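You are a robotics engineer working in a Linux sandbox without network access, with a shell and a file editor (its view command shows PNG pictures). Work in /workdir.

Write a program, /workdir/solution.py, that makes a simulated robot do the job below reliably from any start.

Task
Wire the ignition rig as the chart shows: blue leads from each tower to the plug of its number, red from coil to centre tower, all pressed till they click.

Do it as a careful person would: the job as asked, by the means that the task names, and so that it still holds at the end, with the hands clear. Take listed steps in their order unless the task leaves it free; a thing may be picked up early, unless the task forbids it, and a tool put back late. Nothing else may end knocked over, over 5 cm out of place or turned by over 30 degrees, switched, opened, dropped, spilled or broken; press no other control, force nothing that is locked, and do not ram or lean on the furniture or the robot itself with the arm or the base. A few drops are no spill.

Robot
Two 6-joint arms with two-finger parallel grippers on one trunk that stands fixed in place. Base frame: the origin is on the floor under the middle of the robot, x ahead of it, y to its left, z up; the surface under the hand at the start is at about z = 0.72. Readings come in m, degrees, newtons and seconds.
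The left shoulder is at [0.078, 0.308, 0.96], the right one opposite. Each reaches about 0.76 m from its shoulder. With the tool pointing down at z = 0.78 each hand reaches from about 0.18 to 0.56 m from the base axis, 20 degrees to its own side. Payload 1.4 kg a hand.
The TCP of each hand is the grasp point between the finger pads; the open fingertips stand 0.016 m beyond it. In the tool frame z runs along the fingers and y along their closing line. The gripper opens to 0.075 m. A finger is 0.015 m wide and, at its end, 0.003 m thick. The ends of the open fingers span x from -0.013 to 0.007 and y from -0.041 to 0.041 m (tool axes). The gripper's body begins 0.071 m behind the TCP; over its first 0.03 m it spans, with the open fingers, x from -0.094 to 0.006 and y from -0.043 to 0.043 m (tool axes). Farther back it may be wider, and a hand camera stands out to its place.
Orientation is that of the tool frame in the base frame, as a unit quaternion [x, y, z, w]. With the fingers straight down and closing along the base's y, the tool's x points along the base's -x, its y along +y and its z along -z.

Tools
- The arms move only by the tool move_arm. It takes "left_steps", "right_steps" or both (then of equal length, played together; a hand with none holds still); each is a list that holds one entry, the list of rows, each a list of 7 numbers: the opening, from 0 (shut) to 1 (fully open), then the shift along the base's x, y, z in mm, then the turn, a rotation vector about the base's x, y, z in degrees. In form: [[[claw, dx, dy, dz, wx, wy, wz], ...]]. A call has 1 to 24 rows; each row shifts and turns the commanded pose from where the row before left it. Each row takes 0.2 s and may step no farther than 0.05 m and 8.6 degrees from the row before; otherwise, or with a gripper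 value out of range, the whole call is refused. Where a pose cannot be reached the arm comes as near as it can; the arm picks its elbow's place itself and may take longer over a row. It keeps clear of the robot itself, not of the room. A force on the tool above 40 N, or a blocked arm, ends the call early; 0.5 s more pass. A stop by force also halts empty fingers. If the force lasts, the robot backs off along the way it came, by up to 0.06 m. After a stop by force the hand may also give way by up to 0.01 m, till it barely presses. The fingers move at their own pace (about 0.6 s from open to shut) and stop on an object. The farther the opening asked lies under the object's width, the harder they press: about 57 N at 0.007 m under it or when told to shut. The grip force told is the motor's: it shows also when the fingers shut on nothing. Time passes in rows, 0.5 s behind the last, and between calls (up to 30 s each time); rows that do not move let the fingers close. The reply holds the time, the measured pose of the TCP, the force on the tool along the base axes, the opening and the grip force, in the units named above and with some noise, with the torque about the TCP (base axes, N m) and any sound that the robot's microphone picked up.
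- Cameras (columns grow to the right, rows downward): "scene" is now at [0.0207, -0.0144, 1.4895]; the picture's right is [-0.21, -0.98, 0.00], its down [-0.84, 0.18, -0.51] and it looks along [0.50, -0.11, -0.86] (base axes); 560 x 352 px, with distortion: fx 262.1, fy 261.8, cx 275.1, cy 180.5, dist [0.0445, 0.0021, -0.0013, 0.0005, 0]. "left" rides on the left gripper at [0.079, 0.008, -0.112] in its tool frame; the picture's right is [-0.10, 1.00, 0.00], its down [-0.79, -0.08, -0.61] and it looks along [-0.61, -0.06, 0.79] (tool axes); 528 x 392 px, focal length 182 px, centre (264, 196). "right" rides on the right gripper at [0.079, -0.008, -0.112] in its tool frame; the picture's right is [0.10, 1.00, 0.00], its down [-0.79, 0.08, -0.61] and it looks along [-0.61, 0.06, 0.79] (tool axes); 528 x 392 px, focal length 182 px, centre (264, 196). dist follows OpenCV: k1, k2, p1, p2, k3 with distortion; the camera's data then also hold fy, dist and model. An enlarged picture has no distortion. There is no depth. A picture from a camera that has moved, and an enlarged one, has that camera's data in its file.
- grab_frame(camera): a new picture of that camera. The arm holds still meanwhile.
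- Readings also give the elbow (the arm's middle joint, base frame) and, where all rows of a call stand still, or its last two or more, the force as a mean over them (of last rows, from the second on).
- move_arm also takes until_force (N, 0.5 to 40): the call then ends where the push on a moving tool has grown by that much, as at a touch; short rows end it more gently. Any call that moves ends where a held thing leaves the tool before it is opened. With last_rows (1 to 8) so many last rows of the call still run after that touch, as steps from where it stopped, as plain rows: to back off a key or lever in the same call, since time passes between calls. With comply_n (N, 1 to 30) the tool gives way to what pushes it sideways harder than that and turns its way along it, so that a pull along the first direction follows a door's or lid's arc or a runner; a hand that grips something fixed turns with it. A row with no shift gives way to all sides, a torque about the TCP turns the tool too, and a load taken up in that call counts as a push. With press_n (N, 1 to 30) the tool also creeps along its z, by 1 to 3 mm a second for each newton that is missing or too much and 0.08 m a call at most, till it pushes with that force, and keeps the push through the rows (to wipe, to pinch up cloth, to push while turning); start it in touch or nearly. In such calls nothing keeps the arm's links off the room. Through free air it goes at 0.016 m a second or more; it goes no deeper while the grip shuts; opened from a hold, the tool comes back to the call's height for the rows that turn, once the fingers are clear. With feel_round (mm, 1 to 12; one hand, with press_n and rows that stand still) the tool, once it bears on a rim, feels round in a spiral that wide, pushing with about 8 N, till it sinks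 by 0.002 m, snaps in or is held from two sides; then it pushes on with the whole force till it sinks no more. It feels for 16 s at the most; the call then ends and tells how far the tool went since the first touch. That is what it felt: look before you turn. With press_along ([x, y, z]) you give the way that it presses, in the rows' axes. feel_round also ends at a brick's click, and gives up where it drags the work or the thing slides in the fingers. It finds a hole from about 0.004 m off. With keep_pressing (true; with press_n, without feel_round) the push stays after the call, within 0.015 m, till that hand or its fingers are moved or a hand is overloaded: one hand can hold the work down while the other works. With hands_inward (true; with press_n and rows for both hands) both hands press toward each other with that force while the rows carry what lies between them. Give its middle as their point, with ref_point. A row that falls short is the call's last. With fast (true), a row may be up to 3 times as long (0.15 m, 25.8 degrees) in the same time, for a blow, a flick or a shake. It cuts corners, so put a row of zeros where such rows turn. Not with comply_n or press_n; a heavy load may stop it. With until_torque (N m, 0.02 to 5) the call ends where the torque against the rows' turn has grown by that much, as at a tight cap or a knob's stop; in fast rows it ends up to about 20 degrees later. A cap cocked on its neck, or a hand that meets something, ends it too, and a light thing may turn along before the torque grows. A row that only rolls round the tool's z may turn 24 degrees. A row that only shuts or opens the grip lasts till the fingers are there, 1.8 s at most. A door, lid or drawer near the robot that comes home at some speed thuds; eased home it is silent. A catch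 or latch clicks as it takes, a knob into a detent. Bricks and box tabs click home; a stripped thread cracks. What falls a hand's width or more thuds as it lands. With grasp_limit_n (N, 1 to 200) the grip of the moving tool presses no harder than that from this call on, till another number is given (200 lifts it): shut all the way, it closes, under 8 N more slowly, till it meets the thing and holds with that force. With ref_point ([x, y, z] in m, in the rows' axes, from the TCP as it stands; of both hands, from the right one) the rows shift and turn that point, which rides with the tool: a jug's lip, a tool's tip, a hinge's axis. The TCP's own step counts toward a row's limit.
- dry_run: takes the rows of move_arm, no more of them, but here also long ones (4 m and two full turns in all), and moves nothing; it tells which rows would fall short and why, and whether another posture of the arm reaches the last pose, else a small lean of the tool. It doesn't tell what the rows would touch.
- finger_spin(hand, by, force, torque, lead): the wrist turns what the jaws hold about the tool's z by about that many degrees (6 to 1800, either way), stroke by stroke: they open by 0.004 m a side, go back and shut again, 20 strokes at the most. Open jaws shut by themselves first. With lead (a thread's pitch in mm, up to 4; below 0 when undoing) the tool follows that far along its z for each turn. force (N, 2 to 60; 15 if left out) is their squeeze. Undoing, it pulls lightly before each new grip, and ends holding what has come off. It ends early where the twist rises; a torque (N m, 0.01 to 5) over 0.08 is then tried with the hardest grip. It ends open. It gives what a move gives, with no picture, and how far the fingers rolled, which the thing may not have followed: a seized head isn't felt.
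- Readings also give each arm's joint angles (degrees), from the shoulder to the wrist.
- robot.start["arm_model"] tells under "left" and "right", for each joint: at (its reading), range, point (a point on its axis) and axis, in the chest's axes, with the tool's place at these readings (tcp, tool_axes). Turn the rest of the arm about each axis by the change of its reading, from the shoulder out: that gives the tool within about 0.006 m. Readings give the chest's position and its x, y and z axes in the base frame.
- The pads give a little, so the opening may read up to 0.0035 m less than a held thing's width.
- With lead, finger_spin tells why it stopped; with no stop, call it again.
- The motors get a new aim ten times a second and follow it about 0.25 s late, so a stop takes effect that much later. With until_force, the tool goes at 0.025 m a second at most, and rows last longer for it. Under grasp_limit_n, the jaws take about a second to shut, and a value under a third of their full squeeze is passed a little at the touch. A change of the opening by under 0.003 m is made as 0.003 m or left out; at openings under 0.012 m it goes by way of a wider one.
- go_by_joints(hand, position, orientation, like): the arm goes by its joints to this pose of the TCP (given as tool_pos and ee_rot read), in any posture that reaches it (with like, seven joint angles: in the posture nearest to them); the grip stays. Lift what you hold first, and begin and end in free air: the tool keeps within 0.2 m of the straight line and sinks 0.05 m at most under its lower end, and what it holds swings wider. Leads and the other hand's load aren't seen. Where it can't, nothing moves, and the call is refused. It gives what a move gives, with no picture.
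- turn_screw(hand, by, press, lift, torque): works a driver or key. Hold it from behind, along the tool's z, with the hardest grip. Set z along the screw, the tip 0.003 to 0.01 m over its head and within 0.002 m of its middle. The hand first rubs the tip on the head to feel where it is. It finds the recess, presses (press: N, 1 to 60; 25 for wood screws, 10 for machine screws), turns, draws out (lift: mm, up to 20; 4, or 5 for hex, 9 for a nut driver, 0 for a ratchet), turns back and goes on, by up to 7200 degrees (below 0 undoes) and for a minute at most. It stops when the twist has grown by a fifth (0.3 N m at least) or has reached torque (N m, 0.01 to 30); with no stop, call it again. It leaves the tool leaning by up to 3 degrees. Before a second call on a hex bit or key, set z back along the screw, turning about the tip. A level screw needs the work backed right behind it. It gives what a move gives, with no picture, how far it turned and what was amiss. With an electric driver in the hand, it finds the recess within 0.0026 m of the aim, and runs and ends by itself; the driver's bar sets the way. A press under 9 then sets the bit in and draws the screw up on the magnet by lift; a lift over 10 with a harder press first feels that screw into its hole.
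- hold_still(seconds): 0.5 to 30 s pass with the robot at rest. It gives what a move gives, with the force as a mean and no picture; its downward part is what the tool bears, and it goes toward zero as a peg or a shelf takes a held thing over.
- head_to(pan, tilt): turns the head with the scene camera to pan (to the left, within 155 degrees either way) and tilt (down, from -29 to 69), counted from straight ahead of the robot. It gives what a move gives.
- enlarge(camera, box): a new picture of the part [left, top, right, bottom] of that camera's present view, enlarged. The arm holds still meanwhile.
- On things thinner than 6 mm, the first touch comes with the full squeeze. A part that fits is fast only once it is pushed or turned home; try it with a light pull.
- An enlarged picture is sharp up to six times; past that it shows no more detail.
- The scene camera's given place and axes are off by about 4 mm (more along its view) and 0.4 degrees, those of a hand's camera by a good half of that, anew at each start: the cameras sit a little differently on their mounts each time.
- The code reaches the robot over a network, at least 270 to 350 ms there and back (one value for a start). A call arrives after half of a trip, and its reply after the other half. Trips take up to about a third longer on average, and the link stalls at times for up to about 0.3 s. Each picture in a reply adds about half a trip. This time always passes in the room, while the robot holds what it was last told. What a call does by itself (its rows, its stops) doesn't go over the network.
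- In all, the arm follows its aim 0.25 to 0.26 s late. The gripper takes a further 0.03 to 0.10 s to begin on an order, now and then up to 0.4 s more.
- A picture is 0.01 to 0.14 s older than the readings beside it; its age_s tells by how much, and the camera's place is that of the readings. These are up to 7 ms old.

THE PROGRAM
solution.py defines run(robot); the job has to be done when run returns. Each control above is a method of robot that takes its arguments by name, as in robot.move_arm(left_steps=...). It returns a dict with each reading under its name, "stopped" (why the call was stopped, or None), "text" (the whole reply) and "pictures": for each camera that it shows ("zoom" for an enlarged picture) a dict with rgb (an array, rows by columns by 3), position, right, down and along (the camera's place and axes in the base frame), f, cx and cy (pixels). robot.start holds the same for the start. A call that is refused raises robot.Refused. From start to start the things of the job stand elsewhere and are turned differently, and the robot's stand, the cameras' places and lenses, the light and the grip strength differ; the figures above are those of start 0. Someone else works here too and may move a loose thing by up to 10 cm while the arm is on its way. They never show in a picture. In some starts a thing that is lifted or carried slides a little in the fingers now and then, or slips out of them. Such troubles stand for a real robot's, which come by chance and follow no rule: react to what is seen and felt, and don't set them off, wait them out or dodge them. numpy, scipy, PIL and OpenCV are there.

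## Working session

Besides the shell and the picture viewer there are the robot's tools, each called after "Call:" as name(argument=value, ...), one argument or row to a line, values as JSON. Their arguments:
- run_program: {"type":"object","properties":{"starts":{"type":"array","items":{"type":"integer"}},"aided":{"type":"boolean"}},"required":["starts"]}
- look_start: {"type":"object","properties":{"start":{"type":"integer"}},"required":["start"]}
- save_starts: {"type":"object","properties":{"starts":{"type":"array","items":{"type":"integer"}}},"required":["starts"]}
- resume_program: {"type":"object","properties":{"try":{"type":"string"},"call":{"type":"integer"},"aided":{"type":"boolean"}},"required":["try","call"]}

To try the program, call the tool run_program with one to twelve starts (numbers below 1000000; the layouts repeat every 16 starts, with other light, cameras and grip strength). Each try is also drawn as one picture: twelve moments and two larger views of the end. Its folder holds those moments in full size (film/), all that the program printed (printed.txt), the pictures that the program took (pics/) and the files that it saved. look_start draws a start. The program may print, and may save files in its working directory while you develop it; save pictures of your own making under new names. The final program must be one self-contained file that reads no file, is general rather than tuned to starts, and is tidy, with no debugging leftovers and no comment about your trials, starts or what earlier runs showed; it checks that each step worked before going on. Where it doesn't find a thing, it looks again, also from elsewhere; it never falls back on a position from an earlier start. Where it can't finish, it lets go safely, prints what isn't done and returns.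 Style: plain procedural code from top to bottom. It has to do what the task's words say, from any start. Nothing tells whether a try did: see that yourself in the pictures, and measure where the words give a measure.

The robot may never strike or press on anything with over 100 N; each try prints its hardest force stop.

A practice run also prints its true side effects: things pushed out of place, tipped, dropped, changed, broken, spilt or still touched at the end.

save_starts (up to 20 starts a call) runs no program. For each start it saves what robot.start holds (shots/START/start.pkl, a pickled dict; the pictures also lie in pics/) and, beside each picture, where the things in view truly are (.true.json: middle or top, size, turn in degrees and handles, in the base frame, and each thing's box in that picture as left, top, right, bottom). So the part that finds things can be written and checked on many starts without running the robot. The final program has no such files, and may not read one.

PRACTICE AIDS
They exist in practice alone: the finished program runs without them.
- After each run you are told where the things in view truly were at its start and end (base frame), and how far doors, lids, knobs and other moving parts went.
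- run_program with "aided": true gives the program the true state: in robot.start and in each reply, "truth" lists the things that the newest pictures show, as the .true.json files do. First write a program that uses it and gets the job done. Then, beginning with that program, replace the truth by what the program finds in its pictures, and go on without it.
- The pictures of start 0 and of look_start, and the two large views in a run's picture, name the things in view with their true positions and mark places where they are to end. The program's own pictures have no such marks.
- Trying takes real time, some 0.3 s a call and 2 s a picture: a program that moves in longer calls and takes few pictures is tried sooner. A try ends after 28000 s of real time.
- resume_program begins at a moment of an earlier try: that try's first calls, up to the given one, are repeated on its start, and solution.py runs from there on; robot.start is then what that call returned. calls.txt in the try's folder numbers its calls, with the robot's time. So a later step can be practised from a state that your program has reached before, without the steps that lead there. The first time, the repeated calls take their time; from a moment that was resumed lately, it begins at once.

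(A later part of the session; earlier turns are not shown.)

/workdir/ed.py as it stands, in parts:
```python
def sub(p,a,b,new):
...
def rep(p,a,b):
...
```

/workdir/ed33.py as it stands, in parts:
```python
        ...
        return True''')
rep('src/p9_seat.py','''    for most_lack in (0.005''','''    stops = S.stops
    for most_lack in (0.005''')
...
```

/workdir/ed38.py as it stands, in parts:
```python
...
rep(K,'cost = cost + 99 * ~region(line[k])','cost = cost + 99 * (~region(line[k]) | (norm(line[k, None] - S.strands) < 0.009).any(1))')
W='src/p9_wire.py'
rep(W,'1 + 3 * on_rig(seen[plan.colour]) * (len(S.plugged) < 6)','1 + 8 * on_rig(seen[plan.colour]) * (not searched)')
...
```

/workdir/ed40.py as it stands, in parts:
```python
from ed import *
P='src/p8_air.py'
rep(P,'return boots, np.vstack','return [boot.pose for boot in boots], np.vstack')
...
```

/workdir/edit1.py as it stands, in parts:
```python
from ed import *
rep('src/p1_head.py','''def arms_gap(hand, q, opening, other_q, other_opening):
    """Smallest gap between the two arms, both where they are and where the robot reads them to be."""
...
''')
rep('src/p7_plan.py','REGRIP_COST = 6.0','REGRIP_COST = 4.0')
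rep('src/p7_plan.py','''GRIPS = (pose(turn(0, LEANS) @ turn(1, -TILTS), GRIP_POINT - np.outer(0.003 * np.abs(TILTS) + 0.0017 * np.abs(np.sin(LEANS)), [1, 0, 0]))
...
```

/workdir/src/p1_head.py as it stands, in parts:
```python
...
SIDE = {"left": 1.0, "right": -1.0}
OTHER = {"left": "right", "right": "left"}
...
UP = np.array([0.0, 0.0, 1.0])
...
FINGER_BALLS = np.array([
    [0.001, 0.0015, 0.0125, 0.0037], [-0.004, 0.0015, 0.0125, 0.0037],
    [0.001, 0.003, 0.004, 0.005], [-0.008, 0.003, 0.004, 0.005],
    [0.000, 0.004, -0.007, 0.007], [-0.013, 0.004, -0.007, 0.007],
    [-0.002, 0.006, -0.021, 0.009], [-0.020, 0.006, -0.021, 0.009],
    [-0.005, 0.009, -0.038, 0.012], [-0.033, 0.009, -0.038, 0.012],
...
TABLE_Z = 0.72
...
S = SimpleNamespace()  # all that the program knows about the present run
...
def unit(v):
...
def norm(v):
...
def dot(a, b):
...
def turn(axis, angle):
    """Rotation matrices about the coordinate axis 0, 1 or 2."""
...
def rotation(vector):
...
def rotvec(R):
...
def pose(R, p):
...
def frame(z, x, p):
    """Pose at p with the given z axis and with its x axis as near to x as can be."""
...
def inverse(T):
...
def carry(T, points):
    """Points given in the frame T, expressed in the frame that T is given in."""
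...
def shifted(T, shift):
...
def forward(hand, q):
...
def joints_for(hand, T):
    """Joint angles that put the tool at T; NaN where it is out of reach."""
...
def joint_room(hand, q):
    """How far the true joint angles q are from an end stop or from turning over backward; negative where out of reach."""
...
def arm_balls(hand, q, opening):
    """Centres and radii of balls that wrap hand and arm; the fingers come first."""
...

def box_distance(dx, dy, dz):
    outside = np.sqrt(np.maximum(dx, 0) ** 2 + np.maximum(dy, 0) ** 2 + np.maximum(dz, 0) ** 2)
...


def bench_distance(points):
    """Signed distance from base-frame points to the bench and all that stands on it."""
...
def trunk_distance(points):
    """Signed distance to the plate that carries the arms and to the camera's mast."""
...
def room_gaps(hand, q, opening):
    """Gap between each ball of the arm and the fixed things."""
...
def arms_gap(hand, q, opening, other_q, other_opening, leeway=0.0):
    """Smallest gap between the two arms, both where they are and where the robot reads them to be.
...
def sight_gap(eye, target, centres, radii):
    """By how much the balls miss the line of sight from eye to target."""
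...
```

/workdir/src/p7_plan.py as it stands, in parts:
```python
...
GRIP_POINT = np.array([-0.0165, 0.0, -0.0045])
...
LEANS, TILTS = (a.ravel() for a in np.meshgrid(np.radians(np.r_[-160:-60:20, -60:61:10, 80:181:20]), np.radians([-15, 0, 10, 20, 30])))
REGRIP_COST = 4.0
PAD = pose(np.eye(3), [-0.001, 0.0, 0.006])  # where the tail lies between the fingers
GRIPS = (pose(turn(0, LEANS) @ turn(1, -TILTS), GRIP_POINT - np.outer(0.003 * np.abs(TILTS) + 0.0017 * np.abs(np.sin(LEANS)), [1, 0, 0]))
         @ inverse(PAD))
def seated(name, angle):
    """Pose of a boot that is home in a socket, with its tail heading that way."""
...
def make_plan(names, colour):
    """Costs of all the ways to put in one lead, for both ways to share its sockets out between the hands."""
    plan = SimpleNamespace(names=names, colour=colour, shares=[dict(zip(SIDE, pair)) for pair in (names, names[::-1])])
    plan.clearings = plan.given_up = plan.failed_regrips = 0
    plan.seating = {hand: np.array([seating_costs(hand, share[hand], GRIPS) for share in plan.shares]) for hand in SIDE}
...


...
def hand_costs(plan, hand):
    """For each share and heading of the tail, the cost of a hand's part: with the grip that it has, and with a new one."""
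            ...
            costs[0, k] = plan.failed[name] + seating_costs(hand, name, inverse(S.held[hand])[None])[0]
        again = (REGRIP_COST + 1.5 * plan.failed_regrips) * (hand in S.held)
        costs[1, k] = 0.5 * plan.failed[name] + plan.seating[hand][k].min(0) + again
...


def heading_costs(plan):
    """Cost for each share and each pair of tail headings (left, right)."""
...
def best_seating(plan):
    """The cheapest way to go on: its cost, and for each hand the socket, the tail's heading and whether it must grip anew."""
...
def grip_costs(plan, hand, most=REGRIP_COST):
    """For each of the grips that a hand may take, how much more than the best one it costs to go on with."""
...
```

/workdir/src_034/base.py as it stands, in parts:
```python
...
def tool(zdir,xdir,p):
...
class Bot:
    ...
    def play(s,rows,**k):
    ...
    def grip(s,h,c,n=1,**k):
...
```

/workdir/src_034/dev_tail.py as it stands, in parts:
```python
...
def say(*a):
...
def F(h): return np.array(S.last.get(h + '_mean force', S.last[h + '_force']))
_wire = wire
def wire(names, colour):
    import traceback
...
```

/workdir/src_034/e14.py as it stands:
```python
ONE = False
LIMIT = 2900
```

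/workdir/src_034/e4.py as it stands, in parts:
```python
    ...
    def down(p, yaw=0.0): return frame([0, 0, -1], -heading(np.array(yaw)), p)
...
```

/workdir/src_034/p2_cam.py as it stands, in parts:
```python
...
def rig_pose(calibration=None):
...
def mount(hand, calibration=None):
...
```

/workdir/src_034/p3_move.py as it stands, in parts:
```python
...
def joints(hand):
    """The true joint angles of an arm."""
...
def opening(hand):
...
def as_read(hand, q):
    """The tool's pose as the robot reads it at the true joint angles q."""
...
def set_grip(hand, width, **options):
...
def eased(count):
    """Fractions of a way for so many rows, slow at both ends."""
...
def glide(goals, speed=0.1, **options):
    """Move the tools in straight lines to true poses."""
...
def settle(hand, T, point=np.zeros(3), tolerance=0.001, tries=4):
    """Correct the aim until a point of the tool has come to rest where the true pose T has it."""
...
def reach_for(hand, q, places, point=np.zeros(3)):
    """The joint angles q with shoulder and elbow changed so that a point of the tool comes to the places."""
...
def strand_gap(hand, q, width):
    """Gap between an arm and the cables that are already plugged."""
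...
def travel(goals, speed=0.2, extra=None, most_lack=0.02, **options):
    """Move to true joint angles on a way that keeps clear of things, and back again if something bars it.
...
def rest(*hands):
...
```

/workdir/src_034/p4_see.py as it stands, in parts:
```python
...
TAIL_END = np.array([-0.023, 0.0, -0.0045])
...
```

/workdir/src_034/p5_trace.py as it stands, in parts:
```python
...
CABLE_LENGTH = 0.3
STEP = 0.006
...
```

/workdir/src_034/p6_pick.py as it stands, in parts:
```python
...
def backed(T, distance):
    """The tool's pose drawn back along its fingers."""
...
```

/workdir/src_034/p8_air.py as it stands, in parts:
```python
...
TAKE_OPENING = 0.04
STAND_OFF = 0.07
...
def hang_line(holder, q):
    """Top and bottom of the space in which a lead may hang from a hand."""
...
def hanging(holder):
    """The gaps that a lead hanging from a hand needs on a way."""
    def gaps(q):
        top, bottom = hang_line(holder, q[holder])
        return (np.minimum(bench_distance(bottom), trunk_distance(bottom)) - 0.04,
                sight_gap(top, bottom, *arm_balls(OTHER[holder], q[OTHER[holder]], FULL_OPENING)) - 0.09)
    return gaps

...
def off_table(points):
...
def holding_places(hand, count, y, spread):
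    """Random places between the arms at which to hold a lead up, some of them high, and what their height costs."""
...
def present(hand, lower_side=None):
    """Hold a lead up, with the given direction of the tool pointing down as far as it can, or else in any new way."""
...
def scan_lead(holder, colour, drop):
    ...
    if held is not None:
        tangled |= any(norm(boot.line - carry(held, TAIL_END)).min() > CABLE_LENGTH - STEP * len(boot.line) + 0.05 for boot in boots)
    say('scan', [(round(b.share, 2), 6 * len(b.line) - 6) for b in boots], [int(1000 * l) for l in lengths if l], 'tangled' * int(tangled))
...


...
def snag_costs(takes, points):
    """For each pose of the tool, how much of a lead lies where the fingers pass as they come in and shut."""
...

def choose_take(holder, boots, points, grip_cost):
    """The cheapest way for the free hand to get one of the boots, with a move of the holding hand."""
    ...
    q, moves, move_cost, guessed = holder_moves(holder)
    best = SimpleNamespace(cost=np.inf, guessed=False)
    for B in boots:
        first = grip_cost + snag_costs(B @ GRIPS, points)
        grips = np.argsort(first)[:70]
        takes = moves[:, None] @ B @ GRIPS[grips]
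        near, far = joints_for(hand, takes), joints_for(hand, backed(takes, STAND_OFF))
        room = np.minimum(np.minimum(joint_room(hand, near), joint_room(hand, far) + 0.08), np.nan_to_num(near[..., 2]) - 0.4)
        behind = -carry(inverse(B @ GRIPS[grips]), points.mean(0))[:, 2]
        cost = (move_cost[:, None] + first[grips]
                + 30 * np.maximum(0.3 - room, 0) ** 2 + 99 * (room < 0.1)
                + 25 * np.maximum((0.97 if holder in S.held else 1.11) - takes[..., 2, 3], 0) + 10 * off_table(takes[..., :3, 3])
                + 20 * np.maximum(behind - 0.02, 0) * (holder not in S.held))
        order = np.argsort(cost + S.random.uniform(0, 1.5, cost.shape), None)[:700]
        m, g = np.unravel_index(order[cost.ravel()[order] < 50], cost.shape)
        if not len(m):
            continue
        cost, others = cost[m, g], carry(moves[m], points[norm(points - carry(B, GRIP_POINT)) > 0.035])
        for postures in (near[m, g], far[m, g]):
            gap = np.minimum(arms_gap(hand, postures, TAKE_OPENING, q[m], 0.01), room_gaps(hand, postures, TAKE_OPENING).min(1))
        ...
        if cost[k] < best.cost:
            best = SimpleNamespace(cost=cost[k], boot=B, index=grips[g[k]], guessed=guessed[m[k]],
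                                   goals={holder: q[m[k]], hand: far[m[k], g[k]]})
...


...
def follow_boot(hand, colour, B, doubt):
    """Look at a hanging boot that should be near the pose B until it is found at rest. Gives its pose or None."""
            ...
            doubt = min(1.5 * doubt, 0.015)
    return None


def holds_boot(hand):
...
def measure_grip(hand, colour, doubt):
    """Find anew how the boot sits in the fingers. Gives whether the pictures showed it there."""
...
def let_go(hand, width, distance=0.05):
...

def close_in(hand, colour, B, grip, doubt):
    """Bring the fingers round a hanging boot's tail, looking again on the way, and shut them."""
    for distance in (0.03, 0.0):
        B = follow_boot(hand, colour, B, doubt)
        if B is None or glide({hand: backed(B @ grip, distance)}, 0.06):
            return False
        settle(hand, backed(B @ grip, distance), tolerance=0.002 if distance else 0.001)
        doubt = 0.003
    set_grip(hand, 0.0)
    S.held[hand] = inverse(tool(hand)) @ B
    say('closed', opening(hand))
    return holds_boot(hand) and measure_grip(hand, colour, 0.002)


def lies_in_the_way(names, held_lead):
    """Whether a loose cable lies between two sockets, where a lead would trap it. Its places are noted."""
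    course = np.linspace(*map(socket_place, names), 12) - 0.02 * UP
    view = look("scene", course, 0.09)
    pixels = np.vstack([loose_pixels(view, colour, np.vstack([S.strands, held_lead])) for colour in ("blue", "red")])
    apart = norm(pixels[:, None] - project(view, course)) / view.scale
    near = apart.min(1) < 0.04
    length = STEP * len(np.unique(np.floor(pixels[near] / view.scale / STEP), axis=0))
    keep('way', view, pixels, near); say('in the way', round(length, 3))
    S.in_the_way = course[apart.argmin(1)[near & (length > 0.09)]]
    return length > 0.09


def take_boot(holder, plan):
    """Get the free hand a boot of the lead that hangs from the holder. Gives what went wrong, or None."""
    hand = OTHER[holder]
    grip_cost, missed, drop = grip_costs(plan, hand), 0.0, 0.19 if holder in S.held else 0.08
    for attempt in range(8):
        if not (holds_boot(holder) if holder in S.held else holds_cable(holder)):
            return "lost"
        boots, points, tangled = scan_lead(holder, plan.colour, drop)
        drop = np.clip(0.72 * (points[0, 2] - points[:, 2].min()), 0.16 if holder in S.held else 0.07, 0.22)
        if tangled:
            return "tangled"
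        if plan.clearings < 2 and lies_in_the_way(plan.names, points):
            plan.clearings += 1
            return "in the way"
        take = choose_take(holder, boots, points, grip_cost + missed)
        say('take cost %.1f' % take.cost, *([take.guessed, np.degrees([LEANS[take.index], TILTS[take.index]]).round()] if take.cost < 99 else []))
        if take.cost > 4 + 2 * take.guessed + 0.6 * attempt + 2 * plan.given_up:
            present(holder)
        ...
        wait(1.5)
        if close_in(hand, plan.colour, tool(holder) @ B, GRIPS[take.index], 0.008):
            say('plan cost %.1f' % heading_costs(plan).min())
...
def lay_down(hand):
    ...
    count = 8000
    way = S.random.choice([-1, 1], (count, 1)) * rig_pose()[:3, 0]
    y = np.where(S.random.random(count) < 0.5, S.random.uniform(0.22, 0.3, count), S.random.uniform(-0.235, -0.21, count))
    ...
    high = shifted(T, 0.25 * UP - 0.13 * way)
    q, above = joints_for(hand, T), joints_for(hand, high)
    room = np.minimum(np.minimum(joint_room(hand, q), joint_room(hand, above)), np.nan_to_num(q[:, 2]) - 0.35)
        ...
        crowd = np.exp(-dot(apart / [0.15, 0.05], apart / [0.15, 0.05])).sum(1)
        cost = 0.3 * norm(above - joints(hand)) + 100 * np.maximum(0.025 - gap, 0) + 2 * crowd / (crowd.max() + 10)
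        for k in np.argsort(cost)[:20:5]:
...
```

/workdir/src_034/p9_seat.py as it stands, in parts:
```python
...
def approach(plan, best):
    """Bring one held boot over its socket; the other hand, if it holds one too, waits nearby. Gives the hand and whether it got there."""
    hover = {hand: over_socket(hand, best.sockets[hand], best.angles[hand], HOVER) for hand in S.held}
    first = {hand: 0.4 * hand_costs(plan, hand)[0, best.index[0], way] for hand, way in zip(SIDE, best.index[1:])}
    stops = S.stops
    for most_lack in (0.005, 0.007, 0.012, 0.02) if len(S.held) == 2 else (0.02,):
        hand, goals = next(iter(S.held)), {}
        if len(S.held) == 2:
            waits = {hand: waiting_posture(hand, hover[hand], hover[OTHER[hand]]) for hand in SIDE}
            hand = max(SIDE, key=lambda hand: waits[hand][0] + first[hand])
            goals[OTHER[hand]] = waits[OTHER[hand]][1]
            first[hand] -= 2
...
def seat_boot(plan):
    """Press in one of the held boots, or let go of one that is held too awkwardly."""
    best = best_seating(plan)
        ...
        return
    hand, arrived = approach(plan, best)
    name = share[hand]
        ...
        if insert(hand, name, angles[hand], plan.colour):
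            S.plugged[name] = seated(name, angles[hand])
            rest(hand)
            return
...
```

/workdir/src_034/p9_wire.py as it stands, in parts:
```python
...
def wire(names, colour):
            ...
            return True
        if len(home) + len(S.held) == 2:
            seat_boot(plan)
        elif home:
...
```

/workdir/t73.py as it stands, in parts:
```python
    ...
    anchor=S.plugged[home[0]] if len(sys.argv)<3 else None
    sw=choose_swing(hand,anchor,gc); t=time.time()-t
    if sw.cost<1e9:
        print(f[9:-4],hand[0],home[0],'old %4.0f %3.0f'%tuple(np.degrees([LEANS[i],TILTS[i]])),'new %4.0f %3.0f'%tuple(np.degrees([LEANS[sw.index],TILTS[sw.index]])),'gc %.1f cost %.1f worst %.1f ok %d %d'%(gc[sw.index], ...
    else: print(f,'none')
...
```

```bash
cd /workdir && cat > src/p9_swing.py <<'EOF'


# ---------------------------------------------------------------- changing an awkward grip
# The free hand pinches the boot's pin and turns the boot about its tail between the other hand's opened fingers.

PINCH_OPENING = 0.026
PINCHES = np.array([pose(turn(2, around) @ turn(1, -np.pi / 2 - along) @ turn(2, flip), [0, 0, 0.0235]) @ pose(np.eye(3), [0.002, 0, -0.01])
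                    for around in np.radians(np.arange(-75, 76, 25)) for along in np.radians([-15, 10, 35, 60]) for flip in (0, np.pi)])


def turning_grip(hand, new, fraction):
    """The grip some way from the present one to a new one, a little deeper and farther from the barrel."""
    old = S.held[hand][:3, :3].T
    R = rotation(np.asarray(fraction)[..., None] * rotvec(new[..., :3, :3] @ old.T)) @ old
    return pose(R, GRIP_POINT - [0.0035, 0, 0]) @ pose(np.eye(3), 0.002 * UP) @ inverse(PAD)


def posture_costs(hand, T):
    """Joint angles for the tool's poses, and what it costs that they are near their ends."""
    q = joints_for(hand, T)
    room = np.minimum(joint_room(hand, q), np.nan_to_num(q[..., 2]) - 0.35)
    return np.nan_to_num(q), 30 * np.maximum(0.25 - room, 0) ** 2 + 99 * (room < 0.07)


def meeting_costs(hand, T, pinching, cable):
    """How near the arms come to their end stops, each other, the bench and a cable, and how they hide the boot between them."""
    poses, q, cost, gaps = {hand: T, OTHER[hand]: pinching}, {}, 0, []
    for arm in SIDE:
        q[arm], awkward = posture_costs(arm, poses[arm])
        centres, radii = arm_balls(arm, q[arm], PINCH_OPENING)
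        body = centres[:, 2 * len(FINGER_BALLS):], radii[2 * len(FINGER_BALLS):]
        gaps += [room_gaps(arm, q[arm], PINCH_OPENING).min(1) - 0.01, strand_gap(arm, q[arm], PINCH_OPENING), sight_gap(*cable, *body)]
        sight = sight_gap((poses[OTHER[arm]] @ mount(OTHER[arm]))[:, :3, 3], T[:, :3, 3], *body)
        cost = cost + awkward + 100 * np.clip(0.015 - sight, 0, 0.02)
    gap = np.min(gaps + [arms_gap("left", q["left"], PINCH_OPENING, q["right"], PINCH_OPENING, 0.009)], 0)
    return cost + 200 * np.maximum(0.018 - gap, 0) + 99 * (gap < 0.006)


def turning_places(hand, anchor):
    """Random poses of a hand that leave the cable of its boot nearly straight, the two ends of that cable, and the costs."""
    count = 20000
    if anchor is None:
        near, cost = holding_places(hand, count, 0.0, [0.05, 0.07, 0.02])
        far, cost = near - 0.2 * UP, cost + 10 * off_table(near) + 12 * np.maximum(1.22 - near[:, 2], 0)
    else:
        far, span = np.tile(carry(anchor, TAIL_END - [0.03, 0, 0]), (count, 1)), S.random.uniform(0.14, 0.195, (count, 1))
        near = far + span * unit(UP + S.random.normal(0, 0.6, (count, 3)))
        cost = 20 * (0.195 - span[:, 0]) + 30 * np.maximum(0.93 - near[:, 2], 0)
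    axis = unit(unit(near - far) + S.random.normal(0, 0.7, (count, 3)))
    B = frame(np.cross(axis, S.random.normal(size=(count, 3))), axis, near) @ pose(np.eye(3), [0.03, 0, 0] - TAIL_END)
    T = B @ inverse(S.held[hand])
    q, awkward = posture_costs(hand, T)
    cost = cost + awkward + 1.5 * (1 - dot(axis, unit(near - far))) + 0.2 * norm(q - joints(hand))
    index = np.argsort(cost + S.random.uniform(0, 1.5, count))[:1500]
    return T[index], np.array([near[index], far[index]]), cost[index]


def cheapest(cost, count, jitter):
    """Indices of so many of the low costs, picked a little at random."""
    return np.unravel_index(np.argsort(cost + S.random.uniform(0, jitter, cost.shape), None)[:count], cost.shape)


def choose_turn(hand, anchor, grip_cost):
    """The cheapest way to change a grip: its cost, where the hand holds the boot, the pinch and the new grip."""
    helper, pinches = OTHER[hand], S.held[hand] @ PINCHES
    T, cable, cost = turning_places(hand, anchor)
    cost = cost[:, None] + 0.5 * posture_costs(helper, backed(T[:, None] @ pinches, STAND_OFF))[1]
    t, p = cheapest(cost + posture_costs(helper, T[:, None] @ pinches)[1], 3000, 4.0)
    cost, start = cost[t, p], meeting_costs(hand, T[t], T[t] @ pinches[p], cable[:, t])
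    k, = cheapest(cost + start, 400, 2.0)
    T, cable, p, cost = T[t[k]], cable[:, t[k]], p[k], cost[k]
    start = np.maximum(start[k], meeting_costs(hand, T, backed(T @ pinches[p], STAND_OFF), cable))
    grip_cost = grip_cost + 0.3 * norm(rotvec(GRIPS[:, :3, :3] @ S.held[hand][:3, :3]))
    awkward = posture_costs(helper, T[:, None] @ inverse(GRIPS) @ PINCHES[p, None])[1]
    k, g = cheapest((cost + start)[:, None] + grip_cost + awkward, 1200, 4.0)
    on_the_way = [meeting_costs(hand, T[k], T[k] @ inverse(turning_grip(hand, GRIPS[g], fraction)) @ PINCHES[p[k]], cable[:, k])
                  for fraction in (0.25, 0.5, 0.75, 1.0)]
    cost = cost[k] + grip_cost[g] + np.max([start[k]] + on_the_way, 0)
    i = cost.argmin()
    return SimpleNamespace(cost=cost[i], pose=T[k[i]], pinch=PINCHES[p[k[i]]], index=g[i], dbg=(np.max([start[k]] + on_the_way, 0)[i], (start < 50).sum(), (cost < 50).sum()))
EOF
sed -i "s/sw=choose_swing/sw=choose_turn/; s/'share',sw.share,//; s/sw.boot\[:3,3\].round(2),sw.boot\[:3,0\].round(1)/sw.pose[:3,3].round(2),sw.pose[:3,0].round(1)/" t73.py; python3 t73.py 0; python3 t73.py 1 x
```

```text
start3/ck_0633 l tower 5 old -160 -15 new   50   0 gc 0.8 cost 3.2 worst 0.4 ok 371 753 pinch z [-1.   0.   0.3] [ 0.23 -0.08  1.04] [-0.5 -0.2  0.8] 1.2s
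start15/ck_0383 l plug 2 old -140  10 new  -50  10 gc 0.5 cost 2.0 worst 0.0 ok 378 1120 pinch z [-0.9 -0.4  0.3] [ 0.32 -0.14  1.02] [-0.6 -0.3  0.7] 1.1s
start3/ck_0436 r tower 2 old  120  20 new   30  10 gc 0.3 cost 1.9 worst 0.1 ok 377 665 pinch z [-0.6  0.8 -0.2] [ 0.28 -0.07  1.04] [-0.6  0.4  0.7] 1.1s
start0/ck_0959 r plug 5 old   80   0 new   30  10 gc 0.3 cost 1.2 worst 0.0 ok 373 965 pinch z [-0.7  0.3 -0.6] [ 0.27 -0.02  1.  ] [-0.5  0.1  0.8] 1.2s
start2/ck_0784 r plug 5 old -120  30 new  -10  20 gc 0.5 cost 2.2 worst 0.1 ok 324 476 pinch z [-0.6 -0.8 -0.2] [ 0.39 -0.03  1.02] [-0.5  0.5  0.7] 1.1s
start8/ck_0494 r tower 2 old  180 -15 new  -40   0 gc 0.5 cost 1.9 worst 0.1 ok 370 409 pinch z [-0.9  0.4 -0.2] [0.38 0.03 0.97] [-0.3  0.8  0.5] 1.1s
start4/ck_0485 l plug 1 old  120 -15 new    0  20 gc 0.0 cost 1.1 worst 0.0 ok 399 812 pinch z [-0.5  0.  -0.9] [0.52 0.03 1.  ] [-0.1 -0.5  0.9] 1.1s
start1/ck_0974 r plug 5 old  180   0 new   40  10 gc 0.4 cost 2.1 worst 0.1 ok 362 654 pinch z [-1.   0.   0.3] [0.37 0.1  1.01] [-0.5  0.7  0.6] 1.0s
start11/ck_0727 r plug 6 old   80  20 new   10  20 gc 0.0 cost 0.8 worst 0.0 ok 363 916 pinch z [-0.9  0.4 -0.2] [0.35 0.01 1.02] [-0.6  0.3  0.8] 1.2s
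start2/ck_1251 r tower 3 old   80   0 new    0  20 gc 0.0 cost 0.7 worst 0.0 ok 380 981 pinch z [-0.7  0.3 -0.6] [ 0.32 -0.03  1.01] [-0.7  0.3  0.7] 1.2s
start4/ck_0659 l plug 2 old -140  30 new  -20  20 gc 0.1 cost 2.1 worst 0.5 ok 357 1122 pinch z [-0.9 -0.4  0.3] [0.33 0.09 0.97] [-0.6 -0.5  0.6] 1.1s
start15/ck_1250 r plug 4 old -140 -15 new  -30  10 gc 0.1 cost 1.3 worst 0.0 ok 396 619 pinch z [-1.   0.  -0.2] [0.43 0.08 0.99] [-0.3  0.4  0.9] 1.3s
start11/ck_0895 r tower 3 old  180  30 new  -20  20 gc 0.1 cost 5.1 worst 2.2 ok 147 229 pinch z [-0.9 -0.4  0.3] [ 0.46 -0.09  1.02] [-0.9  0.5  0.1] 1.1s
start11/ck_0372 l plug 2 old -120 -15 new  -30  20 gc 0.1 cost 1.6 worst 0.0 ok 394 1141 pinch z [-0.8  0.  -0.6] [ 0.33 -0.22  0.97] [-0.8 -0.   0.5] 1.0s
start12/ck_0356 l plug 2 old -120  30 new  -30  20 gc 0.1 cost 1.5 worst 0.5 ok 391 1058 pinch z [-0.6 -0.7  0.3] [ 0.34 -0.23  1.01] [-0.6 -0.2  0.8] 1.2s
start9/ck_0408 l plug 2 old -160 -15 new  -40  10 gc 0.4 cost 2.2 worst 0.3 ok 391 877 pinch z [-0.9 -0.4 -0.2] [ 0.3  -0.18  0.97] [-0.5  0.1  0.9] 1.1s
start3/ck_0847 r plug 6 old -140  10 new  -40   0 gc 0.8 cost 2.1 worst 0.0 ok 315 389 pinch z [-0.9 -0.4  0.3] [0.38 0.01 1.02] [-0.4  0.4  0.8] 1.1s
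start2/ck_1060 r plug 6 old  100   0 new   20  20 gc 0.1 cost 1.2 worst 0.0 ok 364 838 pinch z [-0.5  0.6 -0.6] [0.34 0.02 1.03] [-0.5  0.1  0.8] 1.2s
start12/ck_0968 r tower 3 old  160  30 new   20  20 gc 0.2 cost 3.5 worst 1.9 ok 374 482 pinch z [-0.6  0.8 -0.2] [ 0.32 -0.04  1.01] [-0.7  0.5  0.5] 1.2s
start15/ck_0566 r plug 5 old -100  20 new    0  20 gc 0.0 cost 1.6 worst 0.0 ok 326 600 pinch z [-0.5 -0.2 -0.9] [0.43 0.05 1.01] [-0.2  0.4  0.9] 1.1s
start8/ck_0437 r tower 2 old  160  30 new   20  20 gc 0.5 cost 4.4 worst 1.7 ok 365 213 pinch z [-0.6  0.7  0.3] [ 0.35 -0.11  1.03] [-0.4  0.8  0.4] 1.2s
start8/ck_0828 r plug 5 old -160  10 new    0  20 gc 0.0 cost 4.0 worst 1.4 ok 368 73 pinch z [-1.   0.  -0.2] [0.42 0.15 0.99] [-0.9  0.2  0.4] 1.1s
start12/ck_0565 r plug 5 old   80  10 new   10  20 gc 0.0 cost 1.2 worst 0.0 ok 369 1015 pinch z [-0.9  0.4 -0.2] [0.27 0.02 0.99] [-0.4  0.2  0.9] 1.2s
start12/ck_0179 l plug 1 old   80  10 new   30  20 gc 0.0 cost 1.1 worst 0.0 ok 363 781 pinch z [-0.9  0.4 -0.2] [ 0.41 -0.24  1.01] [-0.7 -0.3  0.6] 1.2s
start8/ck_0494 r tower 2 old -120  20 new  -40  10 gc 0.4 cost 1.5 worst 0.0 ok 388 1027 pinch z [-0.5 -0.6 -0.6] [ 0.38 -0.11  1.27] [-0.5  0.6  0.6] 1.2s
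start15/ck_0566 r plug 5 old  140  30 new   20  20 gc 0.1 cost 2.8 worst 0.5 ok 390 1002 pinch z [-0.9  0.4  0.3] [0.39 0.02 1.24] [-0.7  0.7  0.2] 1.1s
start0/ck_0540 l plug 1 old  140  30 new   40  20 gc 0.0 cost 2.1 worst 0.8 ok 381 1026 pinch z [-0.9  0.4 -0.2] [0.36 0.   1.27] [-0.6 -0.6  0.4] 1.0s
start15/ck_0383 l plug 2 old  -80 -15 new  -20  20 gc 0.0 cost 2.0 worst 0.0 ok 397 787 pinch z [-0.6 -0.7  0.3] [0.5  0.04 1.25] [-0.9 -0.2  0.5] 1.0s
start0/ck_1365 l plug 3 old  140   0 new   20  20 gc 0.0 cost 1.6 worst 0.0 ok 389 940 pinch z [-0.7  0.3 -0.6] [ 0.4  -0.04  1.25] [-0.7 -0.5  0.5] 1.1s
start0/ck_1141 l tower 6 old  180  30 new   20  20 gc 0.1 cost 4.7 worst 2.2 ok 196 316 pinch z [-0.9  0.4  0.3] [ 0.4  -0.07  1.23] [-0.8 -0.6  0.2] 1.1s
start5/ck_0980 l tower 6 old  140  20 new   30  10 gc 0.2 cost 1.8 worst 0.0 ok 390 876 pinch z [-0.7  0.3 -0.6] [0.43 0.14 1.26] [-0.4 -0.8  0.4] 1.2s
start12/ck_0738 l tower 6 old -140  10 new  -10  20 gc 0.2 cost 2.3 worst 0.0 ok 386 436 pinch z [-0.9 -0.4  0.3] [0.41 0.   1.27] [-0.5 -0.8  0.1] 1.1s
start15/ck_0201 l plug 1 old -100 -15 new  -30  30 gc 0.1 cost 1.7 worst 0.0 ok 395 536 pinch z [-0.6 -0.7  0.3] [0.4  0.   1.27] [-0.7 -0.2  0.7] 1.0s
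start3/ck_0224 r tower 1 old -120  20 new  -30  10 gc 0.2 cost 1.5 worst 0.1 ok 389 1044 pinch z [-0.7 -0.3 -0.6] [ 0.4  -0.07  1.26] [-0.5  0.5  0.7] 0.9s
start11/ck_0895 r tower 3 old  160 -15 new   10  20 gc 0.0 cost 2.5 worst 0.0 ok 387 449 pinch z [-0.9  0.4  0.3] [0.41 0.09 1.25] [-0.9  0.3  0.2] 0.9s
start12/ck_0356 l plug 2 old   80  30 new  -10  30 gc 0.2 cost 1.8 worst 0.0 ok 387 884 pinch z [-0.5 -0.2 -0.9] [0.43 0.14 1.3 ] [-0.5 -0.7  0.5] 1.0s
start4/ck_0833 r plug 5 old  -80   0 new   30  10 gc 0.0 cost 3.0 worst 0.0 ok 398 703 pinch z [-0.9 -0.4 -0.2] [0.41 0.13 1.27] [-0.8  0.5 -0. ] 0.9s
start11/ck_0173 r tower 1 old -120  10 new  -20  20 gc 0.1 cost 1.7 worst 0.0 ok 392 1007 pinch z [-0.5 -0.2 -0.9] [ 0.43 -0.03  1.24] [-0.5  0.7  0.5] 0.9s
start2/ck_0584 r tower 2 old  140  10 new   20  20 gc 0.4 cost 2.4 worst 0.0 ok 383 426 pinch z [-0.9  0.4  0.3] [ 0.35 -0.09  1.23] [-0.8  0.5  0.3] 0.9s
start15/ck_1250 r plug 4 old  -80  10 new  -20  20 gc 0.0 cost 1.1 worst 0.0 ok 388 1087 pinch z [-0.5  0.  -0.9] [ 0.43 -0.02  1.28] [-0.6  0.2  0.8] 1.0s
start9/ck_1323 r tower 3 old  140  10 new   20  20 gc 0.4 cost 2.4 worst 0.0 ok 397 407 pinch z [-0.9  0.4  0.3] [ 0.44 -0.01  1.27] [-0.8  0.5  0.2] 1.0s
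start5/ck_0623 r plug 2 old -160  30 new  -30  10 gc 0.2 cost 4.2 worst 1.9 ok 387 896 pinch z [-0.9 -0.4  0.3] [ 0.39 -0.01  1.27] [-0.5  0.9  0. ] 1.2s
start1/ck_1320 r plug 6 old   80  10 new   10  20 gc 0.0 cost 1.1 worst 0.0 ok 359 986 pinch z [-0.3  1.  -0.2] [0.41 0.01 1.26] [-0.6  0.2  0.8] 1.1s
start11/ck_0538 r plug 5 old  120   0 new   20  20 gc 0.1 cost 2.1 worst 0.1 ok 394 856 pinch z [-0.9  0.4  0.3] [0.43 0.01 1.24] [-0.7  0.5  0.5] 1.1s
start0/ck_0770 r tower 2 old -140  10 new  -30  10 gc 0.2 cost 2.0 worst 0.2 ok 386 830 pinch z [-0.7 -0.3 -0.6] [ 0.38 -0.06  1.27] [-0.5  0.7  0.5] 1.1s
start8/ck_0437 r tower 2 old  180  20 new  -30  10 gc 0.2 cost 4.0 worst 1.6 ok 389 434 pinch z [-0.9 -0.4 -0.2] [ 0.39 -0.    1.26] [-0.7  0.6  0.3] 1.1s
start5/ck_0812 r plug 5 old  160  10 new   20  20 gc 0.1 cost 3.9 worst 1.3 ok 393 386 pinch z [-0.9  0.4  0.3] [ 0.37 -0.    1.26] [-0.7  0.7  0.2] 1.0s
start3/ck_1007 r tower 3 old -100  10 new  -20  10 gc 0.1 cost 1.4 worst 0.1 ok 394 985 pinch z [-0.1 -0.5 -0.9] [ 0.41 -0.03  1.25] [-0.5  0.2  0.9] 1.1s
```

```bash
cd /workdir && cat > edit2.py <<'EOF'
from ed import *
A='src/p8_air.py'; W='src/p9_wire.py'; SE='src/p9_seat.py'; SW='src/p9_swing.py'; P='src/p7_plan.py'
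rep(P,'plan.clearings = plan.given_up = plan.failed_regrips = 0','plan.clearings = plan.given_up = plan.regrips = 0')
rep(P,'plan.failed_regrips)','plan.regrips)')
# own body
rep(A,'''        top, bottom = hang_line(holder, q[holder])
        return (np.minimum(bench_distance(bottom), trunk_distance(bottom)) - 0.04,
''','''        top, bottom = hang_line(holder, q[holder])
        return (np.minimum(bench_distance(bottom), trunk_distance(bottom)) - 0.04,
                sight_gap(top - 0.03 * UP, bottom, *body_balls(holder, q[holder])) - 0.075,
''')
rep('src/p1_head.py','''def box_distance(''','''def body_balls(hand, q):
    """The balls of an arm without those of its fingers."""
    centres, radii = arm_balls(hand, q, 0.0)
    return centres[..., 2 * len(FINGER_BALLS):, :], radii[2 * len(FINGER_BALLS):]


def box_distance(''')
rep(SW,'''        centres, radii = arm_balls(arm, q[arm], PINCH_OPENING)
        body = centres[:, 2 * len(FINGER_BALLS):], radii[2 * len(FINGER_BALLS):]
''','''        body = body_balls(arm, q[arm])
''')
# tangle rule
rep(A,'''        tangled |= any(norm(boot.line - carry(held, TAIL_END)).min() > CABLE_LENGTH - STEP * len(boot.line) + 0.05 for boot in boots)''',
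'''        tangled |= any(norm(boot.line - carry(held, TAIL_END)).min() + norm(np.diff(boot.line[::5], axis=0)).sum() > CABLE_LENGTH + 0.08
                       for boot in boots)''')
# choose_take: all grips
sub(A,'''        first = grip_cost + snag_costs(B @ GRIPS, points)''','''        near, far =''','''        takes = moves[:, None] @ B @ GRIPS
''')
rep(A,'carry(inverse(B @ GRIPS[grips]), points.mean(0))','carry(inverse(B @ GRIPS), points.mean(0))')
rep(A,'cost = (move_cost[:, None] + first[grips]\n','cost = (move_cost[:, None] + grip_cost + snag_costs(B @ GRIPS, points)\n')
rep(A,'index=grips[g[k]], guessed','index=g[k], guessed')
rep(A,'def choose_take(holder, boots, points, grip_cost):','def choose_take(holder, boots, points, grip_cost, guess_cost):')
rep(A,'''    best = SimpleNamespace(cost=np.inf, guessed=False)
''','''    move_cost, best = move_cost + guess_cost * guessed, SimpleNamespace(cost=np.inf, guessed=False)
''')
rep(A,'''        order = np.argsort(cost + S.random.uniform(0, 1.5, cost.shape), None)[:700]
        m, g = np.unravel_index(order[cost.ravel()[order] < 50], cost.shape)
        if not len(m):
            continue
        cost, others''','''        m, g = cheapest(cost, 1200, 3.0)
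        cost, others''')
rep(A,'for postures in (near[m, g], far[m, g]):','for postures in np.nan_to_num([near[m, g], far[m, g]]):')
sub(SW,'def cheapest','def choose_turn','')
rep(A,'def choose_take(','''def cheapest(cost, count, jitter):
    """Indices of so many of the low costs, picked a little at random."""
    return np.unravel_index(np.argsort(cost + S.random.uniform(0, jitter, cost.shape), None)[:count], cost.shape)


def choose_take(''')
rep(A,'take = choose_take(holder, boots, points, grip_cost + missed)','take = choose_take(holder, boots, points, grip_cost + missed, 0.7 * attempt)')
rep(A,'if take.cost > 4 + 2 * take.guessed + 0.6 * attempt + 2 * plan.given_up:','if take.cost > 4.5 + 1.5 * take.guessed + (0.9 + 0.4 * take.guessed) * attempt + 2 * plan.given_up:')
# close_in
sub(A,'def close_in(','def lies_in_the_way','''def close_in(hand, colour, B, grip, doubt):
    """Bring the fingers round a boot in the air, looking again on the way, and shut them. Gives the boot's pose or None."""
    for distance in (0.03, 0.0):
        B = follow_boot(hand, colour, B, doubt)
        if B is None or glide({hand: backed(B @ grip, distance)}, 0.06):
            return None
        settle(hand, backed(B @ grip, distance), tolerance=0.002 if distance else 0.001)
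        doubt = 0.003
    set_grip(hand, 0.0)
    say('closed', opening(hand))
    return B


def confirm_grip(hand, colour, B, doubt):
    """Note a boot as held. Gives whether the opening and the pictures bear that out."""
    S.held[hand] = inverse(tool(hand)) @ B
    return holds_boot(hand) and measure_grip(hand, colour, doubt)


def hand_over(giver):
    """Bring the cable down in front of the hand that has its boot, so that it cannot fall across that hand, and let go of it."""
    taker, now, count = OTHER[giver], joints(giver), 1000
    T = tool(taker)
    span = max(norm(tool(giver)[:3, 3] - T[:3, 3]), 0.07)
    places = T[:3, 3] + min(span, 0.1) * unit(T[:3, 2] + S.random.normal(0, 0.6, (count, 3)))
    q = reach_for(giver, now + S.random.normal(0, 0.3, (count, 6)) * [0, 0, 0, 1, 1, 1], places)
    top, bottom = hang_line(giver, q)
    gap = np.minimum(arms_gap(giver, q, TAKE_OPENING, joints(taker), 0.01), room_gaps(giver, q, TAKE_OPENING).min(1))
    cost = (25 * np.maximum(0.14 - sight_gap(top, bottom, *body_balls(taker, joints(taker))), 0) + 15 * np.maximum(top[:, 2] - T[2, 3], 0)
            + 25 * np.maximum(0.08 - sight_gap(top - 0.03 * UP, bottom, *body_balls(giver, q)), 0) + 0.7 * norm(q - now) + 100 * norm(top - places)
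            + 100 * np.maximum(0.035 - gap, 0) + 20 * np.maximum(0.12 - np.minimum(joint_room(giver, q), q[:, 2] - 0.35), 0) + 10 * off_table(top))
    before = tool(giver)[:3, 3]
    ok = travel({giver: q[cost.argmin()]}, 0.08, lambda q: [3 * (span + 0.003 - norm(forward(giver, q[giver])[:, :3, 3] - T[:3, 3]))], 0.01)
    say('hand over', ok, 'cost %.1f' % cost.min(), carry(inverse(T), before).round(2), carry(inverse(T), tool(giver)[:3, 3]).round(2), (tool(giver) - T)[2, 3].round(2))
    rest_of_lead = carry(inverse(T), tool(giver)[:3, 3] - 0.05 * UP)
    let_go(giver, TAKE_OPENING, STAND_OFF)
    travel({giver: S.rest[giver]}, extra=hanging(taker), most_lack=0.005)
    present(taker, unit(unit(rest_of_lead) - S.held[taker][:3, 0]))


''')
sub(A,'        if close_in(hand, plan.colour, tool(holder) @ B','            return None\n        missed','''        B = close_in(hand, plan.colour, tool(holder) @ B, GRIPS[take.index], 0.008)
        if B is not None and confirm_grip(hand, plan.colour, B, 0.002):
            say('plan cost %.1f' % heading_costs(plan).min())
            if holder not in S.held:
                hand_over(holder)
''')
# lay down
sub(A,'    way = S.random.choice([-1, 1]','    q, above = joints_for(hand, T)','''    way, right = rig_pose()[:3, 0], S.random.random(count) < 0.3
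    y = np.where(right, S.random.uniform(-0.215, -0.2, count), S.random.uniform(0.22, 0.3, count))
    middle = carry(rig_pose(), np.c_[S.random.normal(0.05, 0.015, count), y, 0 * y + TABLE_Z + 0.045])
    T = frame(S.random.normal(0, 0.45, (count, 3)) - UP, S.random.normal(size=(count, 3)), middle - 0.08 * way)
    high = shifted(T, 0.29 * UP + 0.17 * way)
''')
rep(A,'+ 2 * crowd / (crowd.max() + 10)','+ 2 * crowd / (crowd.max() + 10) + 4 * right[index]')
# regrip
s=open(SW).read()
s+='''

def shut_on_tail(hand, colour, B, grip):
    """Shut the fingers that stand round a boot's tail, shifting along it while they get barrel or cable. Gives the boot's pose."""
    for _ in range(3):
        set_grip(hand, PINCH_OPENING)
        found = follow_boot(hand, colour, B, 0.004)
        B = B if found is None else found
        say('   tail', found is not None, ((B @ grip - tool(hand))[:3, 3] * 1000).round(1))
        glide({hand: B @ grip}, 0.04)
        settle(hand, B @ grip)
        set_grip(hand, 0.0)
        say('closed', opening(hand))
        if holds_boot(hand):
            break
        grip = shifted(grip, [-0.003, 0, 0]) if opening(hand) > 0.01 else backed(shifted(grip, [0.002, 0, 0]), -0.002)
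    return B


def regrip(hand, plan, anchor):
    """Change a hand's grip on its boot with the help of the free hand; anchor is the lead's other boot if that is plugged."""
    helper, turning = OTHER[hand], choose_turn(hand, anchor, grip_costs(plan, hand, 2 * REGRIP_COST))
    say('regrip', hand, anchor is not None, 'cost %.1f' % turning.cost, np.degrees(rotvec(S.held[hand][:3, :3].T)).round(), np.degrees([LEANS[turning.index], TILTS[turning.index]]).round(), turning.pinch[:3, 2].round(1))
    needs = hanging(hand) if anchor is None else carrying(plan)
    if turning.cost > 50 or not travel({hand: joints_for(hand, turning.pose)}, 0.12, needs) or strained():
        return
    S.claw[helper], B = PINCH_OPENING, tool(hand) @ S.held[hand]
    if not travel({helper: joints_for(helper, backed(B @ turning.pinch, STAND_OFF))}, 0.15,
                  lambda q: [sight_gap(*turning.cable, *arm_balls(helper, q[helper], PINCH_OPENING)) - 0.06]):
        return
    B, away = close_in(helper, plan.colour, B, turning.pinch, 0.004), S.trail[0][0, list(SIDE).index(helper)]
    if B is not None and 0.003 < opening(helper) < 0.018:
        pinch, grips = inverse(B) @ tool(helper), turning_grip(hand, GRIPS[turning.index], np.r_[0, eased(22)])
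        path = as_read(helper, joints_for(helper, B @ inverse(S.held.pop(hand)) @ inverse(grips) @ pinch))
        set_grip(hand, PINCH_OPENING)
        stopped = play({helper: path[np.cumsum(np.isnan(path).any((1, 2))) == 0]}) if not np.isnan(path[0]).any() else "out of reach"
        say('   turned', stopped, opening(helper), F(helper).round())
        B = tool(helper) @ inverse(pinch)
        B = shut_on_tail(hand, plan.colour, B, GRIPS[norm(rotvec(inverse(B @ GRIPS)[:, :3, :3] @ tool(hand)[:3, :3])).argmin()])
        if not holds_boot(hand):
            let_go(hand, TAKE_OPENING, STAND_OFF)
            rest(hand)
            put_down(helper, anchor)
            return
        S.held[hand] = inverse(tool(hand)) @ B
    let_go(helper, PINCH_OPENING, STAND_OFF)
    travel({helper: S.rest[helper]}, extra=lambda q: [sight_gap(*turning.cable, *arm_balls(helper, q[helper], PINCH_OPENING)) - 0.06])
    measure_grip(hand, plan.colour, 0.003)
    say('regripped', np.degrees(rotvec(S.held[hand][:3, :3].T)).round(), opening(hand))


def put_down(hand, anchor):
    """Let go of a lead that is plugged at its other end, or else lay it on the table."""
    if anchor is None:
        lay_down(hand)
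    else:
        let_go(hand, TAKE_OPENING, STAND_OFF)
        rest(hand)
'''
s=s.replace('''    B, away = close_in(helper, plan.colour, B, turning.pinch, 0.004), S.trail[0][0, list(SIDE).index(helper)]
''','''    B = close_in(helper, plan.colour, B, turning.pinch, 0.004)
''')
s=s.replace(', dbg=(np.max([start[k]] + on_the_way, 0)[i], (start < 50).sum(), (cost < 50).sum()))',', cable=cable[:, k[i]])')
open(SW,'w').write(s)
# seat_boot
rep(SE,'''    hover = {hand: over_socket(hand, best.sockets[hand], best.angles[hand], HOVER) for hand in S.held}
    first = {hand: 0.4 * hand_costs(plan, hand)[0, best.index[0], way] for hand, way in zip(SIDE, best.index[1:])}
''','''    hover = {hand: over_socket(hand, best.sockets[hand], best.angles[hand], HOVER) for hand in S.held}
    first = {hand: 0.4 * hand_costs(plan, hand)[0, best.index[0], way] for hand, way in zip(SIDE, best.index[1:])}
    for hand in best.anew:
        hover[hand] = shifted(seated(best.sockets[hand], best.angles[hand]), 0.07 * UP) @ GRIPS[grip_costs(plan, hand).argmin()]
''')
rep(SE,'''            hand = max(SIDE, key=lambda hand: waits[hand][0] + first[hand])
''','''            hand = max(SIDE, key=lambda hand: (hand not in best.anew, waits[hand][0] + first[hand]))
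''')
sub(SE,'''    """Press in one of the held boots, or let go''','    hand, arrived = approach','''    """Press in one of the held boots, or let go of one where both are held too awkwardly."""
    best = best_seating(plan)
    share, angles = best.sockets, best.angles
    if len(best.anew) == 2:
        say('both anew')
        let_go(S.random.choice(best.anew), TAKE_OPENING, STAND_OFF)
        return
''')
rep(SE,'''            S.plugged[name] = seated(name, angles[hand])
''','''            S.plugged[name], plan.regrips = seated(name, angles[hand]), 0
''')
rep(W,'''        if len(home) + len(S.held) == 2:
''','''        if len(S.held) == 1 and best_seating(plan).anew:
            mend_grip(next(iter(S.held)), plan, S.plugged[home[0]] if home else None)
        elif len(home) + len(S.held) == 2:
''')
rep(W,'def wire(names, colour):','''def mend_grip(hand, plan, anchor):
    """Change a grip with which a boot cannot be seated; where that has not helped, put the lead down."""
    plan.regrips = (plan.regrips + 1) % 4
    plan.failed = {name: 0.6 * cost for name, cost in plan.failed.items()}
    if plan.regrips == 0:
        put_down(hand, anchor)
    elif anchor is None and tool(hand)[2, 3] < 1.15 and not raise_lead(hand):
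        let_go(hand, TAKE_OPENING)
    else:
        regrip(hand, plan, anchor)


def wire(names, colour):''')
EOF
python3 edit2.py && ./mk.sh src/p[1-9]_*.py src/dev_tail.py src/e14.py; python3 chk.py; grep -n "S.random.choice" src/p9_seat.py
```

```text
unused globals ['_', 'os', 'restore', 'savelog', 'sys']
S unset set() S unread set()
308:        let_go(S.random.choice(best.anew), TAKE_OPENING, STAND_OFF)
```

```bash
cd /workdir && cat > src/e19.py <<'EOF'
ONE = False
LIMIT = 850
_choose_take = choose_take
def choose_take(holder, boots, points, grip_cost, guess_cost):
    if (holder in S.held) == (len(S.plugged) < 2):
        grip_cost = np.where(np.abs(LEANS) > 1.35, 1.5 - 0.5 * np.abs(LEANS), 3 + grip_cost)
    return _choose_take(holder, boots, points, grip_cost, guess_cost)
EOF
./mk.sh src/p[1-9]_*.py src/dev_tail.py src/e19.py; python3 chk.py
cat > t74.py <<'EOF'
from lib import *
from t71 import cases
import itertools
for held in (True,False):
  for c in itertools.islice(cases(held=held),0,60,4):
    plan=make_plan(c.job,c.colour); gc=grip_costs(plan,OTHER[c.holder]); t=time.time()
    r=choose_take(c.holder,c.boots,c.points,gc,0.0)
    print(held,c.s,c.n,'%.1f'%r.cost,r.guessed,np.degrees([LEANS[r.index],TILTS[r.index]]).round(),'%.1fs'%(time.time()-t))
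EOF
python3 t74.py
```

```text
unused globals ['_', 'os', 'restore', 'savelog', 'sys']
S unset set() S unread set()
True 0 132 0.3 False [50. 20.] 0.4s
True 0 1067 7.6 True [-30.  20.] 0.3s
True 1 697 2.7 True [-50.  10.] 0.3s
True 1 1260 2.1 False [-50.  10.] 0.4s
True 11 652 5.1 True [-60.  10.] 0.4s
True 12 272 1.8 True [-20.  10.] 0.3s
True 12 1088 6.5 True [80.  0.] 0.3s
True 15 290 5.1 False [-100.   20.] 0.4s
True 15 1153 3.1 False [ 0. 30.] 0.3s
True 2 687 1.6 False [-40.   0.] 0.3s
True 3 344 15.5 True [100.  20.] 0.3s
True 3 1232 0.0 False [ 0. 20.] 0.3s
True 4 412 1.8 False [ 50. -15.] 0.3s
True 4 1127 7.6 True [180.   0.] 0.3s
True 5 332 3.1 True [40. 30.] 0.3s
False 0 79 4.2 True [-10.  20.] 0.7s
False 0 1036 0.2 False [-20.  10.] 0.3s
False 1 123 0.2 False [30. 30.] 0.8s
False 1 664 1.7 False [-50.  20.] 0.8s
False 11 86 0.7 False [50. 10.] 0.8s
False 11 802 0.4 False [ 0. 30.] 0.9s
False 12 88 1.4 False [-40.  20.] 0.4s
False 12 881 3.4 False [60. 10.] 0.8s
False 15 83 0.9 False [-30.  30.] 0.7s
False 15 702 0.4 False [-10.  20.] 0.9s
False 2 194 3.0 True [40. 10.] 0.8s
False 2 912 4.3 True [10. 20.] 0.3s
False 3 86 0.5 False [30. 20.] 0.8s
False 3 749 0.9 False [-40.  10.] 0.3s
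False 4 77 4.8 False [-120.    0.] 0.8s
```

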